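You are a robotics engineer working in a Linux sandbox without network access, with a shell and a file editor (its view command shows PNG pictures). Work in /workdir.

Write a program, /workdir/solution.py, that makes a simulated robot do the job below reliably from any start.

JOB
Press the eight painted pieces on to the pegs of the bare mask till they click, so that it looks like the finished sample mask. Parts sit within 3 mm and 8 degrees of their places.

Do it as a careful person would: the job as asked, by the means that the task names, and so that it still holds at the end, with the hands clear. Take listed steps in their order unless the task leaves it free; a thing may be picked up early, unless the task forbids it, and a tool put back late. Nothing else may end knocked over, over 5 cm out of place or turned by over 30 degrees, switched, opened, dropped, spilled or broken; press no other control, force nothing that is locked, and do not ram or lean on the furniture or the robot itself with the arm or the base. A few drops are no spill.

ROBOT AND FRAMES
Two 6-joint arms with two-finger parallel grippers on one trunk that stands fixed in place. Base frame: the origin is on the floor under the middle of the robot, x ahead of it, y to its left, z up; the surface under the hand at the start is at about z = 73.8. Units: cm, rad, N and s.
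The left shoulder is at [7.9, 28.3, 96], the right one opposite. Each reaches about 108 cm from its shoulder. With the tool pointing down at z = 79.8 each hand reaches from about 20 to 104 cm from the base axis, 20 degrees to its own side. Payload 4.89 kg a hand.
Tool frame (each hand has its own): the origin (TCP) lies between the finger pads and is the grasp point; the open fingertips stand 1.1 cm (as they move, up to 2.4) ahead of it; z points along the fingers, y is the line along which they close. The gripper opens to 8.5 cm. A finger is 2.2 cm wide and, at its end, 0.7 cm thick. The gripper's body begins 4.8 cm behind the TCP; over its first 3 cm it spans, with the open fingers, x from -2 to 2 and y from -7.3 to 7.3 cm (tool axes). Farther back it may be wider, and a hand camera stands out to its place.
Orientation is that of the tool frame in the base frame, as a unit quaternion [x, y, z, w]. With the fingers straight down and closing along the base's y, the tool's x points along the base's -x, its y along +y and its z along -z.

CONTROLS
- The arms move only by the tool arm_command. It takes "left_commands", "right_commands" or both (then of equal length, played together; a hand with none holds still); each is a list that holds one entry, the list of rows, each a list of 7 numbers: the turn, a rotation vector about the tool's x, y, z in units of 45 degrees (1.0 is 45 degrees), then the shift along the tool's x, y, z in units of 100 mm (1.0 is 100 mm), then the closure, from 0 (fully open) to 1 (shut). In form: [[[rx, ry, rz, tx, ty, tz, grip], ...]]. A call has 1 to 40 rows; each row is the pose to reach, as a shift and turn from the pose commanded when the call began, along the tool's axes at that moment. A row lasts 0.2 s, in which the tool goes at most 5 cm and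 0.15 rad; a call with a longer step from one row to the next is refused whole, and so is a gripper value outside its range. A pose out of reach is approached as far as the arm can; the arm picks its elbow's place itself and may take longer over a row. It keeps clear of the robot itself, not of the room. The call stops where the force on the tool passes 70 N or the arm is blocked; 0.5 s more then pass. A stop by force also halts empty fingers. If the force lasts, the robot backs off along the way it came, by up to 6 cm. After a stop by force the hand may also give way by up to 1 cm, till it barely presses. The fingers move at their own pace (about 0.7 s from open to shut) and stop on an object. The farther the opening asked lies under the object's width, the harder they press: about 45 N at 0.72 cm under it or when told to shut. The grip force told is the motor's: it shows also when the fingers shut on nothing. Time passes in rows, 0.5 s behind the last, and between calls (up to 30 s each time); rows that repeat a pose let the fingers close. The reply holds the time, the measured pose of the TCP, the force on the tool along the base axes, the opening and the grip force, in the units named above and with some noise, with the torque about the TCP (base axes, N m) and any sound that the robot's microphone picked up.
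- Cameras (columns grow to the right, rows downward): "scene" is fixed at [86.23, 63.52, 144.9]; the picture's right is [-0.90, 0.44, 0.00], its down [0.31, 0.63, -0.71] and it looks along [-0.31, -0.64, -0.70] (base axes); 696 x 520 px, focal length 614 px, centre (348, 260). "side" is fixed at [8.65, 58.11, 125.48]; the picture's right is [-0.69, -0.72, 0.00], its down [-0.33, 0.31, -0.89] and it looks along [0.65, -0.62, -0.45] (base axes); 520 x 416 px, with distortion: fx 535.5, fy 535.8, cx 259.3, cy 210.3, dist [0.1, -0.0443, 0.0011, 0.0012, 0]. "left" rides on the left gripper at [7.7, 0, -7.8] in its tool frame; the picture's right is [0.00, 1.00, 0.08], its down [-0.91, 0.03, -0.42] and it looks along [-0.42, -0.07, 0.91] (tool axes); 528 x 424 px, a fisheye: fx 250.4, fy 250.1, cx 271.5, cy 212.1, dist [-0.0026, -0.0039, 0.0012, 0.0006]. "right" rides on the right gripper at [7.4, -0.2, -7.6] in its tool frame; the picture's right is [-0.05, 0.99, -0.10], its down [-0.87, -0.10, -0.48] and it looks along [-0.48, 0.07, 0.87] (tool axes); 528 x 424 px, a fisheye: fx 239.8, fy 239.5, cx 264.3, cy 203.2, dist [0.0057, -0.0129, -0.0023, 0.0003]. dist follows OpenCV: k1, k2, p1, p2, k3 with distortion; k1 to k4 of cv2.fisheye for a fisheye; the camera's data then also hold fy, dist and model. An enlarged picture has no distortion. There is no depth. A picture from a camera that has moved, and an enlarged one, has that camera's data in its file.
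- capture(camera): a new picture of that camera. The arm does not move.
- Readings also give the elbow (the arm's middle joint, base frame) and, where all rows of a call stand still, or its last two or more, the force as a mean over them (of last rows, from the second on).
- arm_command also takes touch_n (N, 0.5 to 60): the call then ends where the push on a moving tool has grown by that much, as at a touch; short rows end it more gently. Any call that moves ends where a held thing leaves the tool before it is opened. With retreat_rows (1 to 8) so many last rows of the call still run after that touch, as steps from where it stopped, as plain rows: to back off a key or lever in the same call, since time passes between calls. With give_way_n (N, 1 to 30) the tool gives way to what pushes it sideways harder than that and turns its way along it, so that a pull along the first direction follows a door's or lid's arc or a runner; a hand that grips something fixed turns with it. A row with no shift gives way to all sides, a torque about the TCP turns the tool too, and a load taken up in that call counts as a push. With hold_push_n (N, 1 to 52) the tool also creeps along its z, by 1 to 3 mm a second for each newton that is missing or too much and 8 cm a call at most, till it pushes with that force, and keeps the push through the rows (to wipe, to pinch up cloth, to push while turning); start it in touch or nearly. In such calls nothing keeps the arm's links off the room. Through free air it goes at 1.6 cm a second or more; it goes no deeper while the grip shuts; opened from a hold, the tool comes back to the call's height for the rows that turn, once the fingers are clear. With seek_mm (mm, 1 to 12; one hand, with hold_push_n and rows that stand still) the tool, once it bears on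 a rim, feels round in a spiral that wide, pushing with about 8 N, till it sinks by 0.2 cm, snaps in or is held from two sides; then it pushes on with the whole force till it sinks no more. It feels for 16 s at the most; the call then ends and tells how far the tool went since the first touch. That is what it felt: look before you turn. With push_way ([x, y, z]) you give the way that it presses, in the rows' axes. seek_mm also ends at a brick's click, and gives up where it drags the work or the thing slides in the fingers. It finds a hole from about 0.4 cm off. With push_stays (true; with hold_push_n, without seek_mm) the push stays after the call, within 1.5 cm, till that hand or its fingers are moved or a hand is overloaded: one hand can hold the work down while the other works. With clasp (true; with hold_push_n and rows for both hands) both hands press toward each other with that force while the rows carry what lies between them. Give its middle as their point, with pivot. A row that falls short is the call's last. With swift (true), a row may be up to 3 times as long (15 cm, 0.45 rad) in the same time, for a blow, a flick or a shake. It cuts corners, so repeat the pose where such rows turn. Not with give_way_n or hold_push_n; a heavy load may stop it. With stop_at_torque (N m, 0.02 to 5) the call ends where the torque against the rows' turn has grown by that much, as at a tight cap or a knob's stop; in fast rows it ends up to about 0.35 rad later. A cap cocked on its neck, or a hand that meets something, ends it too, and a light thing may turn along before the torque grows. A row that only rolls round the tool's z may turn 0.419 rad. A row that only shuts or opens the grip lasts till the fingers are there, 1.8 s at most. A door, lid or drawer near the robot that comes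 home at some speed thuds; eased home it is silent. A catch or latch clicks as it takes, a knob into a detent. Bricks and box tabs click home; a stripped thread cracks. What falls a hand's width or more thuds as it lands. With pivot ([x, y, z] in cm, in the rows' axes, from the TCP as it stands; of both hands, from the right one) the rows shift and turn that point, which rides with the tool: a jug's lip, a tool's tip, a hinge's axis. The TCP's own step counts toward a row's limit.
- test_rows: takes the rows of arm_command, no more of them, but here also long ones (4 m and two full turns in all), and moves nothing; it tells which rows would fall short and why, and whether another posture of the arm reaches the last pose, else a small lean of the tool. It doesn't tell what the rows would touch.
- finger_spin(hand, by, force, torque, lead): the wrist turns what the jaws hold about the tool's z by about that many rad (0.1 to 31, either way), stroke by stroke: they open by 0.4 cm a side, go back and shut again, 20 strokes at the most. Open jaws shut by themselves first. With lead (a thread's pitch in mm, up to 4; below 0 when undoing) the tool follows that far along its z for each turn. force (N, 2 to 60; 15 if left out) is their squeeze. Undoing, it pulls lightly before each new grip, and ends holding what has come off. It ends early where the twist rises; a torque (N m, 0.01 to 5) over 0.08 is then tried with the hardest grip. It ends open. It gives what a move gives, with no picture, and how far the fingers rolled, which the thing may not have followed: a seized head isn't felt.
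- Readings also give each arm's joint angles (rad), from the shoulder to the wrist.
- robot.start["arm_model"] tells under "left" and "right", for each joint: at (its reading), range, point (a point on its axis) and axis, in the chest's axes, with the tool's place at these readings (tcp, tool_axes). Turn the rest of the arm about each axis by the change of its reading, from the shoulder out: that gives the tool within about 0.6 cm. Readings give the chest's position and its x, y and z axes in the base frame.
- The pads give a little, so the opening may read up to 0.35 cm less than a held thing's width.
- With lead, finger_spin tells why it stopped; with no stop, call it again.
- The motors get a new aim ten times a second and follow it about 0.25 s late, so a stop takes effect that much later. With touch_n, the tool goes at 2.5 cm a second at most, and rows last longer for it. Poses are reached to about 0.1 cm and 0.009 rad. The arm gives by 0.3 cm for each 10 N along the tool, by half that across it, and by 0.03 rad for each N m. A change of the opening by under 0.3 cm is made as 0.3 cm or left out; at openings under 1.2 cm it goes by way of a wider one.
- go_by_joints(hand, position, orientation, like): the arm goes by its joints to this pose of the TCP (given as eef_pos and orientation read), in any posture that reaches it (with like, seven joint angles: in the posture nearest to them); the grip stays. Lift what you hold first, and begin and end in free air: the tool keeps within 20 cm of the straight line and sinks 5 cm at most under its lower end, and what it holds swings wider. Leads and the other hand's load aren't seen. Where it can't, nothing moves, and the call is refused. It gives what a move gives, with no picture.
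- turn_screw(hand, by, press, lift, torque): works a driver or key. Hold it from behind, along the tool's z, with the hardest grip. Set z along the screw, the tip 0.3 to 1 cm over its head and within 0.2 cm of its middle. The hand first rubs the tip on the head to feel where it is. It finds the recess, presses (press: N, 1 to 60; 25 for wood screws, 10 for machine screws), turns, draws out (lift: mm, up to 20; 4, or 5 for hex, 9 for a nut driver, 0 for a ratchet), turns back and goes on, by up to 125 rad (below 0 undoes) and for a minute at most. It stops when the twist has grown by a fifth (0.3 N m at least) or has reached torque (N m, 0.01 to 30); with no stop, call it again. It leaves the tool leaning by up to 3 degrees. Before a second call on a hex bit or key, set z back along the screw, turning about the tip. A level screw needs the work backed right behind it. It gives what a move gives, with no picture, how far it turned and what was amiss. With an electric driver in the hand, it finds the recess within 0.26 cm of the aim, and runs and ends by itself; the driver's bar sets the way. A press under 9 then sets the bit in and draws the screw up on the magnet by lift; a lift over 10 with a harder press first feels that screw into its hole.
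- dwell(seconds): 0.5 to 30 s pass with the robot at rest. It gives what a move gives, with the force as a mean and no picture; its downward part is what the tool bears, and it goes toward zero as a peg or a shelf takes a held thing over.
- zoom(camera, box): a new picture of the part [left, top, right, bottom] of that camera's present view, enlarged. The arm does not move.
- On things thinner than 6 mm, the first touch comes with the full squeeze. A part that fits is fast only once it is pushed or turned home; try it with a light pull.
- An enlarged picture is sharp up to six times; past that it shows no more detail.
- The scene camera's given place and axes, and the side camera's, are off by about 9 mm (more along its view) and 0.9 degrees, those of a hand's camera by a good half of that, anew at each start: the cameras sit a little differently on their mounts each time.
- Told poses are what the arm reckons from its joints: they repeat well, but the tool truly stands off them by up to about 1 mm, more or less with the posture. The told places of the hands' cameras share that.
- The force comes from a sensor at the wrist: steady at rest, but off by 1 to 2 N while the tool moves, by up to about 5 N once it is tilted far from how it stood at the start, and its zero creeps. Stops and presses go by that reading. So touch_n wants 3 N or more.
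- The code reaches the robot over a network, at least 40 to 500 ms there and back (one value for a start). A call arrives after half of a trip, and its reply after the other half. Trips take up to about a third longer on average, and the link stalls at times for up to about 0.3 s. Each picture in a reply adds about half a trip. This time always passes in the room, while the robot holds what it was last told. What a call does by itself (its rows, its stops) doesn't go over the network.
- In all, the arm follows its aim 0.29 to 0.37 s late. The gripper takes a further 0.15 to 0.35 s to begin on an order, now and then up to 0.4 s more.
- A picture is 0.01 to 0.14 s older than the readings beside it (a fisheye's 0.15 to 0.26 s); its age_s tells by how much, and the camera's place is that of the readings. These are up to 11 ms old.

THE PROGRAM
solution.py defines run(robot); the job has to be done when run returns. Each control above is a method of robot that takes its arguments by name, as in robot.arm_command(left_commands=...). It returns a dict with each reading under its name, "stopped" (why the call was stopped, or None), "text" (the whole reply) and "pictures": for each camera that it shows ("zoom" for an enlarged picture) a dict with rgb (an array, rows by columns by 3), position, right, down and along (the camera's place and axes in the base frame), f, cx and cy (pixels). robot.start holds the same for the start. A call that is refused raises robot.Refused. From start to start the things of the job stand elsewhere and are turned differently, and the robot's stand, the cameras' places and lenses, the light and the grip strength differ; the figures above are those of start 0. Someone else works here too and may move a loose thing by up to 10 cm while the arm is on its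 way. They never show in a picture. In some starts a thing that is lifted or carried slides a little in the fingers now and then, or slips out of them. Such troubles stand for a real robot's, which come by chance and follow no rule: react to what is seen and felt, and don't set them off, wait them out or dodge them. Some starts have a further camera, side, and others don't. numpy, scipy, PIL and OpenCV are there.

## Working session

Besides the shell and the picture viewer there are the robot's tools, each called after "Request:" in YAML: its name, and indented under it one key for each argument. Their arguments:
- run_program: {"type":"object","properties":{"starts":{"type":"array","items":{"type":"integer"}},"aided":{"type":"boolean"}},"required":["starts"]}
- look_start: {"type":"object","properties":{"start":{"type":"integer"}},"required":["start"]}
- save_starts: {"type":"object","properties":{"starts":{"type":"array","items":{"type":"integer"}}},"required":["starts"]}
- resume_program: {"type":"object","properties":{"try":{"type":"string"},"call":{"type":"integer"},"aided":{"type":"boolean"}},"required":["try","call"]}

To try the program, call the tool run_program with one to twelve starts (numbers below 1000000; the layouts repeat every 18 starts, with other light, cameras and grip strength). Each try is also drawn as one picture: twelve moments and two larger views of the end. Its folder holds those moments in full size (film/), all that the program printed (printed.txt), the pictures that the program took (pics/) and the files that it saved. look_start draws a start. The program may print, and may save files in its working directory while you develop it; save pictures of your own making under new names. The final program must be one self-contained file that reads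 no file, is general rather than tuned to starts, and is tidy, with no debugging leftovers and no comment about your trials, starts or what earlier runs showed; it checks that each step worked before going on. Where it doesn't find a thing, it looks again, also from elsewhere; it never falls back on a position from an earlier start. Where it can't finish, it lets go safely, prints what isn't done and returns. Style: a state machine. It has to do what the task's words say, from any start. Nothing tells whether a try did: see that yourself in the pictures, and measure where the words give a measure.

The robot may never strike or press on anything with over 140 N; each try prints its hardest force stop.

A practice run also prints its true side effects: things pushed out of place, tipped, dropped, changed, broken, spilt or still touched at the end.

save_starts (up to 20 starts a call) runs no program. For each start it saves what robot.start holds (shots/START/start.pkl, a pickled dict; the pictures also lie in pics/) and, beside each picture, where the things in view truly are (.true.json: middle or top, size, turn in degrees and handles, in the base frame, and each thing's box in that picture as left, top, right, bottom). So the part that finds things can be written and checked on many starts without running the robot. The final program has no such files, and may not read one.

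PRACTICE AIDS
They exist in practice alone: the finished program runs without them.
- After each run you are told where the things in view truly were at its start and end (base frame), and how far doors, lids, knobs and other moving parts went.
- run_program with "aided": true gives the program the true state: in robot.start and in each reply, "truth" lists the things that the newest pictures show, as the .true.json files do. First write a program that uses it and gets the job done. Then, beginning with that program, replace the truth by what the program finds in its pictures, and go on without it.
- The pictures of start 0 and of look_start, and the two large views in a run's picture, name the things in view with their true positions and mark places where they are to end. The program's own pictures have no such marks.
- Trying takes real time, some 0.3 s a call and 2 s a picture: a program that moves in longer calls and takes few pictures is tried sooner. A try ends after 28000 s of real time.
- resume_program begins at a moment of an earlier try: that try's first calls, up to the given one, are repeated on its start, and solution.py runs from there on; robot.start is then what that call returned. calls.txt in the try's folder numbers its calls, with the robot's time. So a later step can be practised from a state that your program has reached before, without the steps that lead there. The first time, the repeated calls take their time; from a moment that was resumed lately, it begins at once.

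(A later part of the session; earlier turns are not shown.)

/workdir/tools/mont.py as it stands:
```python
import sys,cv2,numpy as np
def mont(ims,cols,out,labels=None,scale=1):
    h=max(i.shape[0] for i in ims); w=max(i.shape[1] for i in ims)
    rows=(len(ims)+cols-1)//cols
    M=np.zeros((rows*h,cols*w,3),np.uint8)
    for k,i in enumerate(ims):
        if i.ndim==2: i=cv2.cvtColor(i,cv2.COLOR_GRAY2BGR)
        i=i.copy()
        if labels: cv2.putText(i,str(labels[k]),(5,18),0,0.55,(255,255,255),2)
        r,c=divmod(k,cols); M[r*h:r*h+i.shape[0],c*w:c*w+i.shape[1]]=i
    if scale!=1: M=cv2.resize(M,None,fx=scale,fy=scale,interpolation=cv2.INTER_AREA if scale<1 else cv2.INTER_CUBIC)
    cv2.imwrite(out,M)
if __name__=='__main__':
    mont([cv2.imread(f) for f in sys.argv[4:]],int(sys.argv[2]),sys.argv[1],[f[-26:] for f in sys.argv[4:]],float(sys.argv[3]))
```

```bash
cd /workdir; cat runs/003_start0/printed.txt | sed 's/the force on the tool changed.*tool got//' | cut -c1-220 | head -70; python3 tools/mont.py tmp/a.png 4 0.9 runs/003_start0/pics/*zoom*.png $(ls runs/003_start0/pics/*right.png | tail -4)
```

```text
move right [50. -5. 85.] -> [49.96, -4.96, 85.02] [0.001, 1.0, -0.001, 0.001] None F [0.1, -0.1, 0.2] gap 8.5 [] 2.3 1.17
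[42.52 -5.05 92.67] [0.0546 0.9932 0.1027] [ 0.874  -0.0972  0.476 ] 0.61
[50.0, -5.0, 85.06] [0.0, 1.0, 0.0, 0.001] [0.464, 0.398, 0.0, 1.895, 2.295, 1.571, 0.464] 3.5
[42.55 -5.1  92.7 ] [0.0545 0.9931 0.1042] [ 0.8741 -0.0979  0.4758] 0.43
[50.0, -5.0, 85.05] [0.0, 1.0, 0.0, 0.0] [0.464, 0.398, 0.0, 1.895, 2.295, 1.571, 0.464] 4.7
[42.55 -5.1  92.69] [0.0545 0.9931 0.1041] [ 0.8741 -0.0978  0.4757] 0.42
[50.0, -5.0, 85.05] [0.0, 1.0, 0.0, 0.001] [0.464, 0.398, 0.0, 1.895, 2.295, 1.571, 0.464] 6.0
[42.55 -5.1  92.69] [0.0545 0.9931 0.1041] [ 0.8741 -0.0978  0.4758] 0.5
[50.0, -5.0, 85.06] [0.0, 1.0, 0.0, 0.0] [0.464, 0.398, 0.0, 1.895, 2.295, 1.571, 0.464] 7.2
[42.55 -5.1  92.69] [0.0545 0.9931 0.1041] [ 0.8741 -0.0978  0.4758] 0.43
[50.0, -5.0, 85.05] [0.0, 1.0, 0.0, 0.0] [0.464, 0.398, 0.0, 1.895, 2.295, 1.571, 0.464] 8.4
move right [50.03 -4.97 85.03] -> [50.0, -5.0, 85.05] [0.0, 1.0, 0.0, 0.0] None F [0.3, -0.5, -0.1] gap 8.5 [] 9.7 0.53
move right [50.06 -4.94 85.06] -> [50.02, -4.91, 85.06] [0.001, 1.0, 0.0, 0.0] None F [0.0, -0.2, 0.3] gap 8.5 [] 11.0 0.52
move right [50.09 -4.91 85.09] -> [50.04, -4.94, 85.17] [0.001, 1.0, 0.0, 0.001] None F [0.1, -0.2, 0.5] gap 8.5 [] 12.3 0.67
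move right [50.06 -4.94 85.06] -> [50.04, -4.94, 85.17] [0.001, 1.0, 0.0, 0.001] None F [0.3, -0.3, 0.3] gap 8.5 [] 13.6 0.53
move right [50.03 -4.97 85.03] -> [50.04, -4.91, 85.05] [0.0, 1.0, 0.0, 0.0] None F [0.1, -0.6, 0.2] gap 8.5 [] 14.9 0.55
move right [50. -5. 85.] -> [49.99, -5.01, 85.06] [0.001, 1.0, 0.0, 0.001] None F [0.0, -0.2, 0.3] gap 8.5 [] 16.2 0.55
move right [50.  -5.  77.2] -> [49.96, -4.99, 77.26] [0.001, 1.0, 0.0, 0.001] None F [-0.1, 0.1, 0.1] gap 8.5 [] 18.1 0.97
move right [50. -5. 74.] -> [50.0, -4.98, 74.9] [0.001, 1.0, 0.0, 0.0] stopped in row 27 (right hand):  F [-0.2, 0.2, 0.7] gap 8.5 [] 24.1 2.46
time_s: 24.1
left_eef_pos: [55.55, 35.22, 103.19]
left_orientation: [0.0, 1.0, 0.0, 0.0]
left_contact_force: [0.2, 0.0, 0.0]
left_ft_torque: [0.0, 0.04, 0.0]
left_finger_gap: 8.5
left_gripper_force: 0.1
left_joint angles: [-0.136, 0.014, 0.0, 1.843, 1.857, 1.571, -0.136]
left_elbow: [6.7, 41.42, 138.52]
right_eef_pos: [50.0, -4.98, 74.9]
right_orientation: [0.001, 1.0, 0.0, 0.0]
right_contact_force: [-0.2, 0.2, 0.7]
right_ft_torque: [0.0, -0.05, 0.02]
right_finger_gap: 8.5
right_gripper_force: 0.5
right_joint angles: [0.464, 0.59, 0.0, 1.948, 2.538, 1.571, 0.466]
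right_elbow: [26.78, -30.79, 131.3]
right joints allow a turn about the tool's z of: [2.443, -3.491]
chest position: [0.01, 0.01, 96.0]
chest axes: [[1.0, 0.0, 0.0], [0.0, 1.0, 0.0], [0.0, 0.0, 1.0]]
stopped in row 27 (right hand): 
    [50.0, -4.98, 74.9] [-0.2, -0.4, 0.2] 8.5
move right [50.  -5.  77.2] -> [49.97, -5.0, 77.17] [0.0, 1.0, 0.0, 0.001] None F [-0.1, -0.1, -0.2] gap 8.5 [] 26.1 0.43
move right [50.  -5.  77.2] -> [49.97, -4.99, 77.17] [0.0, 1.0, 0.0, 0.001] None F [-0.1, 0.0, -0.2] gap 5.93 [] 27.8 0.69
move right [50. -5. 74.] -> [49.99, -4.97, 75.73] [0.0, 1.0, 0.0, 0.0] stopped in row 18 (right hand):  F [0.1, -0.1, 0.7] gap 5.93 [] 32.0 1.74
    [49.99, -4.97, 75.73] [0.1, -0.1, 0.3] 5.93
move right [50.  -5.  77.2] -> [49.98, -5.02, 77.2] [0.0, 1.0, 0.0, 0.001] None F [0.0, 0.0, -0.4] gap 5.93 [] 34.0 0.43
move right [50.  -5.  77.2] -> [49.98, -5.02, 77.2] [0.0, 1.0, 0.0, 0.001] None F [0.0, -0.1, -0.4] gap 4.25 [] 35.6 0.73
move right [50. -5. 74.] -> [50.0, -4.99, 76.01] [0.0, 1.0, 0.0, 0.0] stopped in row 15 (right hand):  F [0.1, -0.1, 0.9] gap 4.25 [] 39.2 1.61
    [50.0, -4.99, 76.01] [-0.3, 0.0, 0.4] 4.25
move right [50.  -5.  77.2] -> [49.97, -5.0, 77.21] [0.0, 1.0, 0.0, 0.001] None F [0.0, 0.3, -0.7] gap 4.25 [] 41.2 0.47
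move right [50.  -5.  77.2] -> [50.05, -5.05, 77.18] [0.0, 1.0, 0.002, -0.004] None F [-0.2, 0.1, -0.6] gap 3.04 [] 42.9 0.72
move right [50. -5. 74.] -> [50.06, -5.06, 76.17] [0.0, 1.0, 0.002, -0.004] stopped in row 13 (right hand):  F [-0.3, 0.0, 0.4] gap 3.04 [] 46.1 1.51
    [50.06, -5.06, 76.18] [-0.2, 0.0, 0.1] 3.04
move right [50.  -5.  77.2] -> [49.97, -4.99, 77.19] [0.0, 1.0, 0.0, 0.001] None F [0.1, 0.1, -0.6] gap 3.04 [] 48.1 0.44
move right [50.  -5.  77.2] -> [49.97, -4.98, 77.2] [0.0, 1.0, 0.0, 0.001] None F [0.0, -0.1, -0.6] gap 1.72 [] 49.8 0.78
move right [50. -5. 74.] -> [49.98, -4.98, 76.24] [0.0, 1.0, 0.0, 0.0] stopped in row 12 (right hand):  F [0.0, -0.1, 0.8] gap 1.72 [] 52.8 1.38
    [49.98, -4.97, 76.24] [-0.2, -0.1, 0.2] 1.72
move right [50.  -5.  77.2] -> [49.98, -4.98, 77.16] [0.0, 1.0, 0.0, 0.001] None F [-0.1, -0.3, -0.4] gap 1.72 [] 54.8 0.44
move right [50.  -5.  77.2] -> [50.08, -5.03, 77.16] [0.0, 1.0, -0.003, -0.002] None F [-0.1, -0.3, -0.6] gap 0.0 [] 56.5 0.93
move right [50. -5. 74.] -> [50.07, -5.02, 76.2] [0.0, 1.0, -0.003, -0.002] stopped in row 13 (right hand):  F [0.1, -0.1, 0.8] gap 0.0 [] 59.6 2.02
    [50.08, -5.02, 76.2] [0.1, -0.3, 0.4] 0.0
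move right [50.  -5.  77.2] -> [49.97, -4.99, 77.16] [0.0, 1.0, 0.001, 0.001] None F [0.2, 0.0, -0.2] gap 0.0 [] 61.6 0.63
move right [55. -5. 92.] -> [54.99, -5.05, 92.05] [0.0, 1.0, 0.001, 0.001] None F [-0.2, 0.0, -0.1] gap 4.25 [] 63.1 0.78
move left [50. 30. 97.] -> [49.95, 30.02, 97.1] [0.63, 0.626, -0.323, 0.325] None F [-0.9, 1.0, -0.6] gap 8.5 [] 66.5 1.5
move right [55. -5. 86.] -> [55.04, -4.98, 86.06] [0.0, 1.0, 0.001, 0.001] None F [-0.1, -0.2, -0.2] gap 4.25 [] 68.5 1.05
move right [55. -5. 86.] -> [55.06, -4.97, 86.09] [0.707, -0.707, -0.001, 0.0] None F [0.0, 0.2, 0.0] gap 4.25 [] 72.7 1.8
move right [55. -5. 86.] -> [55.06, -4.97, 86.04] [0.707, -0.707, -0.001, 0.0] None F [-0.1, 0.1, -0.1] gap 8.5 [] 75.4 1.0
move right [55. -5. 86.] -> [55.01, -4.96, 86.06] [0.705, 0.71, 0.0, 0.001] None F [-0.1, 0.0, 0.2] gap 1.76 [] 81.9 2.68
{'stopped': None, 'text': 'right hand would fall short: row 2 (row 2: joint 3 at its end (1 is at the shoulder); short by 25.4 cm and 0.0 rad; no clear posture reaches the last pose from here)', 'right hand would fall sh
```

View /workdir/tmp/a.png

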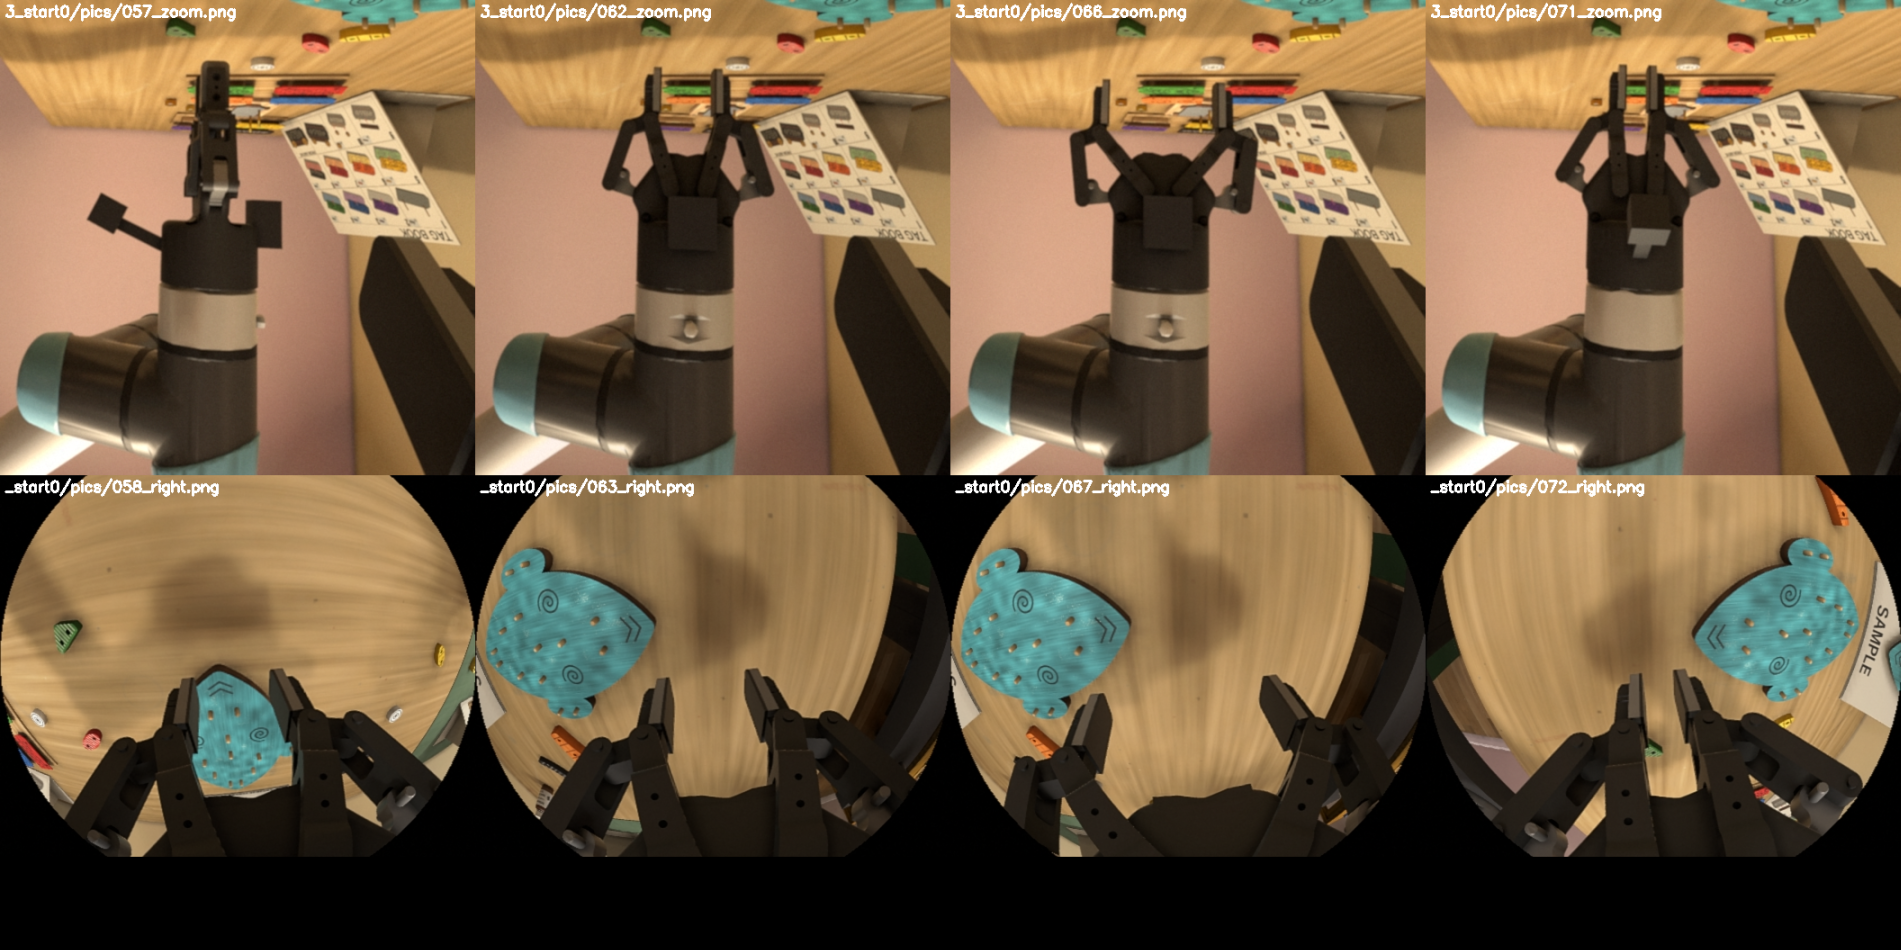

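```bash
cd /workdir; python3 - <<'E'
import json,glob,numpy as np
seen={}
for s in range(17):
    T={}
    for f in glob.glob(f'shots/{s}/pics/*.true.json'):
        for x in json.load(open(f))['things']: T[(x['name'],tuple(x['centre']))]=x
    out=[]
    for (n,c),x in T.items():
        seen.setdefault(n,[]).append((x['size'],round(x['foot_top_z'][1]-x['foot_top_z'][0],1)))
        if n.startswith('mask'):
            d=min(np.hypot(c[0]-6,c[1]-42),np.hypot(c[0]-6,c[1]+42))
            near=sorted((round(float(np.hypot(c[0]-c2[0],c[1]-c2[1])),1),n2) for (n2,c2) in T if c2!=c)[0]
            if d>88: out.append(f'{n[5:]} far {d:.0f}')
            if near[0]<(12 if 'bottle' in near[1] else 7): out.append(f'{n[5:]} near {near}')
        if n in('sample mask','bare mask'): out.append(f'[{n} {c[:2]} {x["yaw"]}]')
    print(s,out)
for n,v in seen.items(): print(n,len(v),v[:3])
E
mkdir -p dev; cat > dev/collect.py <<'E'
import numpy as np, cv2, pickle
from scipy.spatial.transform import Rotation as Rot
def unit(v): return np.asarray(v,float)/np.linalg.norm(v)
def turn(v): return Rot.from_rotvec(v).as_matrix()
def down(yaw=0.): return turn([0,0,yaw])@np.diag([-1.,1,-1])
def project(c,P):
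    P=np.asarray(P,float)-c['position']
    x,y,z=P@c['right'],P@c['down'],P@c['along']
    r=np.hypot(x,y)+1e-12; t=np.arctan2(r,z); k=c['dist']
    td=t*(1+k[0]*t**2+k[1]*t**4+k[2]*t**6+k[3]*t**8)
    return np.stack([c['cx']+c['f']*x/r*td,c['cy']+c['fy']*y/r*td],-1)
def ik(h,p,M):
    sg=1 if h=='left' else -1
    b=np.array([6,42*sg,96.]); W=p-24.2*M[:,2]-b
    a=np.arctan2(W[1],W[0])+sg*np.arcsin(13.4/np.hypot(*W[:2]))
    el=np.array([-np.sin(a),np.cos(a),0]); a5=unit(np.cross(M[:,2],el))
    w1=W-10*a5; w1-=el*(w1@el)
    return np.linalg.norm(w1), np.arctan2(np.cross(-a5,M[:,0])@M[:,2],-a5@M[:,0])
class R:
    def __init__(s, robot):
        s.r=robot; s.last=robot.start; s.log=[]; s.T={}
        s.note('start',robot.start)
    def note(s,tag,r):
        for x in r.get('truth',[]) if isinstance(r.get('truth',[]),list) else r['truth']['things']: s.T[(x['name'],tuple(x['centre']))]=x
        for c,p in r['pictures'].items():
            p=dict(p); p['rgb']=cv2.imencode('.png',p['rgb'])[1]
            s.log.append(dict(tag=tag,cam=c,pic=p,read={k:v for k,v in s.last.items() if k not in('pictures','text','truth')}))
    def pose(s,h):
        return np.array(s.last[h+'_eef_pos'],float), Rot.from_quat(s.last[h+'_orientation']).as_matrix()
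    def move(s,h,p,M,hold=3):
        p0,M0=s.pose(h); p=np.array(p,float)
        rv=Rot.from_matrix(M0.T@M).as_rotvec(); t=M0.T@(p-p0)
        n=max(1,int(np.ceil(np.linalg.norm(t)/4.5)),int(np.ceil(np.linalg.norm(rv)/0.14)))
        rows=[list(rv*k/n/(np.pi/4))+list(t*k/n/10)+[0] for k in range(1,n+1)]
        rows+= [rows[-1]]*hold
        s.last=s.r.arm_command(**{h+'_commands':[[[float(x) for x in r] for r in rows]]})
        print('move',h,np.round(p,2),'->',s.last[h+'_eef_pos'],s.last['stopped'],np.round(ik(h,p,M),3),s.last[h+'_joint angles'])
    def cap(s,h,tag):
        r=s.r.capture(camera=h); s.note((tag,h),r); return r['pictures'][h]
    def zoom(s,h,c,P,size,tag):
        u=project(c,P); w=max(44,size/np.linalg.norm(np.array(P)-c['position'])*c['f']/2)
        box=np.clip([u[0]-w,u[1]-w,u[0]+w,u[1]+w],0,[528,424,528,424])
        r=s.r.zoom(camera=h,box=[int(b) for b in box]); s.note((tag,h),r)
def run(robot):
    r=R(robot)
    def things(k): return [x for x in r.T.values() if x['name'].startswith(k)]
    park={'left':[40,48,110],'right':[40,-44,110]}
    for h in park:
        p,M=r.pose(h); r.move(h,[p[0],p[1],110],M,0); r.move(h,park[h],down(),0)
    for h,sg in (('left',1),('right',-1)):
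        V=[(52,5+38*sg),(76,5+38*sg),(74,5+12*sg),(52,5+12*sg)]
        for k,(x,y) in enumerate(V):
            r.move(h,[x,y,110],down()); c=r.cap(h,'survey')
            for t in things('mask'):
                P=t['centre']
                if (P[1]-5)*sg>0 and np.argmin([np.hypot(P[0]-a,P[1]-b) for a,b in V])==k: r.zoom(h,c,P,12,t['name'][5:])
        C=np.array(things('bare')[0]['centre'])
        a=np.arctan2(C[1]-42*sg,C[0]-6)
        for yaw,tx,ty,d in ((0,0,-0.25,30),(1.3,0.3,-0.2,25),(0,0,-0.55,27),(-1.3,-0.3,-0.2,25),(0,0,0,22)):
            for extra in np.arange(0,0.5,0.05):
                M=turn([0,0,a])@turn([tx,ty-extra,0])@down(yaw)
                p=C-M@(np.array([7.5,0,-7.7])+d*unit([-0.1,0,1]))
                if ik(h,p,M)[0]<80: break
            else: continue
            r.move(h,p,M); c=r.cap(h,'cal'); r.zoom(h,c,C,28,'calz')
        r.zoom(h,c,C,9,'pegs')
        r.move(h,[p[0]-10,p[1],100],M,0)
        r.move(h,park[h],down(),0)
    r.cap('scene','scene')
    pickle.dump(dict(log=r.log,T=list(r.T.values())),open('log.pkl','wb'))
E
cp dev/collect.py solution.py
```

```text
0 ['[bare mask (72.0, -5.9) -89.0]', "mouth near (6.1, 'mask ear')", "ear near (6.1, 'mask mouth')", '[sample mask (99.5, -8.1) -91.0]']
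1 ['[bare mask (84.4, -2.2) -117.0]', "eye near (4.6, 'mask mouth')", 'brow far 90', "mouth near (4.6, 'mask eye')"]
2 ['[bare mask (56.3, 18.4) -138.0]']
3 ['[bare mask (72.9, 17.4) -86.0]', 'nose far 89', 'crest far 105']
4 ['[bare mask (61.1, 11.3) 107.0]', 'eye far 94']
5 ['[bare mask (76.8, -1.1) -85.0]', 'brow far 95', 'mouth far 91', "ear near (10.8, 'brown paint bottle')"]
6 ['[bare mask (78.9, 5.4) -83.0]', 'nose far 88']
7 ['[bare mask (78.8, 5.2) -73.0]', 'eye far 91', "eye near (10.4, 'brown paint bottle')"]
8 ['[bare mask (65.9, 1.0) 102.0]', 'nose far 91', 'eye far 103', 'ear far 89']
9 ['[bare mask (69.5, 6.2) 105.0]', 'eye far 89', 'mouth far 88']
10 ['[bare mask (79.0, -10.7) -86.0]']
11 ['[bare mask (57.7, 13.3) -60.0]', "eye near (5.7, 'mask ear')", "mouth near (9.3, 'brown paint bottle')", "ear near (5.7, 'mask eye')"]
12 ['[bare mask (60.9, 9.9) 107.0]', 'eye far 96', '[sample mask (98.3, 16.0) -85.0]']
13 ['[bare mask (79.0, 14.3) -87.0]', "eye near (6.7, 'mask eye')", "eye near (6.7, 'mask eye')", 'mouth far 94']
14 ['[bare mask (71.5, 2.0) -126.0]']
15 ['[bare mask (61.4, 11.8) -97.0]', 'eye far 92']
16 ['[bare mask (74.1, 9.0) -68.0]', 'eye far 92']
bare mask 17 [([21.1, 25.8, 2.8], 2.8), ([19.9, 24.2, 2.6], 2.6), ([22.5, 27.4, 3.0], 3.0)]
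mask nose 17 [([3.1, 6.6, 1.8], 1.8), ([2.9, 6.2, 1.7], 1.7), ([3.3, 7.1, 1.9], 2.0)]
mask eye 34 [([3.2, 3.2, 1.2], 1.2), ([3.2, 3.2, 1.2], 1.2), ([3.0, 3.0, 1.1], 1.1)]
mask brow 17 [([10.1, 2.6, 1.2], 1.2), ([9.5, 2.4, 1.1], 1.1), ([10.7, 2.7, 1.3], 1.3)]
mask mouth 17 [([5.6, 2.6, 1.2], 1.2), ([5.3, 2.5, 1.1], 1.1), ([6.0, 2.8, 1.3], 1.3)]
mask ear 34 [([2.2, 5.4, 1.2], 1.2), ([2.2, 5.4, 1.2], 1.2), ([2.1, 5.1, 1.1], 1.1)]
mask crest 17 [([4.4, 2.9, 1.2], 1.2), ([4.1, 2.7, 1.1], 1.1), ([4.7, 3.1, 1.3], 1.3)]
ink cube 3 [([3.3, 3.3, 1.8], 1.7), ([3.3, 3.3, 1.9], 1.9), ([3.2, 3.2, 1.9], 1.9)]
washi tape 4 [([4.0, 4.0, 1.9], 1.9), ([4.5, 4.5, 2.2], 2.1), ([4.0, 4.0, 1.9], 1.9)]
green tag 16 [([10.7, 5.3, 0.2], 0.2), ([10.4, 5.2, 0.2], 0.2), ([10.5, 5.3, 0.2], 0.2)]
red tag 12 [([10.7, 5.3, 0.2], 0.2), ([10.3, 5.1, 0.2], 0.2), ([10.1, 5.1, 0.2], 0.2)]
drying board 12 [([15.8, 24.7, 1.8], 1.8), ([15.4, 24.1, 1.7], 1.7), ([15.0, 23.5, 1.7], 1.7)]
sample mask 2 [([26.2, 19.6, 28.5], 28.5), ([25.9, 19.5, 28.3], 28.2)]
glue bottle 6 [([6.6, 4.2, 17.5], 17.5), ([6.6, 4.2, 17.5], 17.5), ([6.6, 4.2, 17.5], 17.5)]
orange tag 12 [([10.4, 5.2, 0.2], 0.2), ([10.1, 5.1, 0.2], 0.2), ([10.7, 5.4, 0.2], 0.2)]
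brown paint bottle 9 [([3.5, 3.5, 9.8], 9.8), ([3.5, 3.5, 9.8], 9.8), ([3.5, 3.5, 9.8], 9.8)]
thumb nut 4 [([2.4, 2.4, 1.3], 1.3), ([2.4, 2.4, 1.3], 1.3), ([2.4, 2.4, 1.3], 1.3)]
green paint bottle 3 [([3.5, 3.5, 9.8], 9.8), ([3.5, 3.5, 9.8], 9.8), ([3.5, 3.5, 9.8], 9.8)]
blue tag 8 [([10.1, 5.0, 0.2], 0.2), ([10.7, 5.3, 0.2], 0.2), ([10.6, 5.3, 0.2], 0.2)]
```

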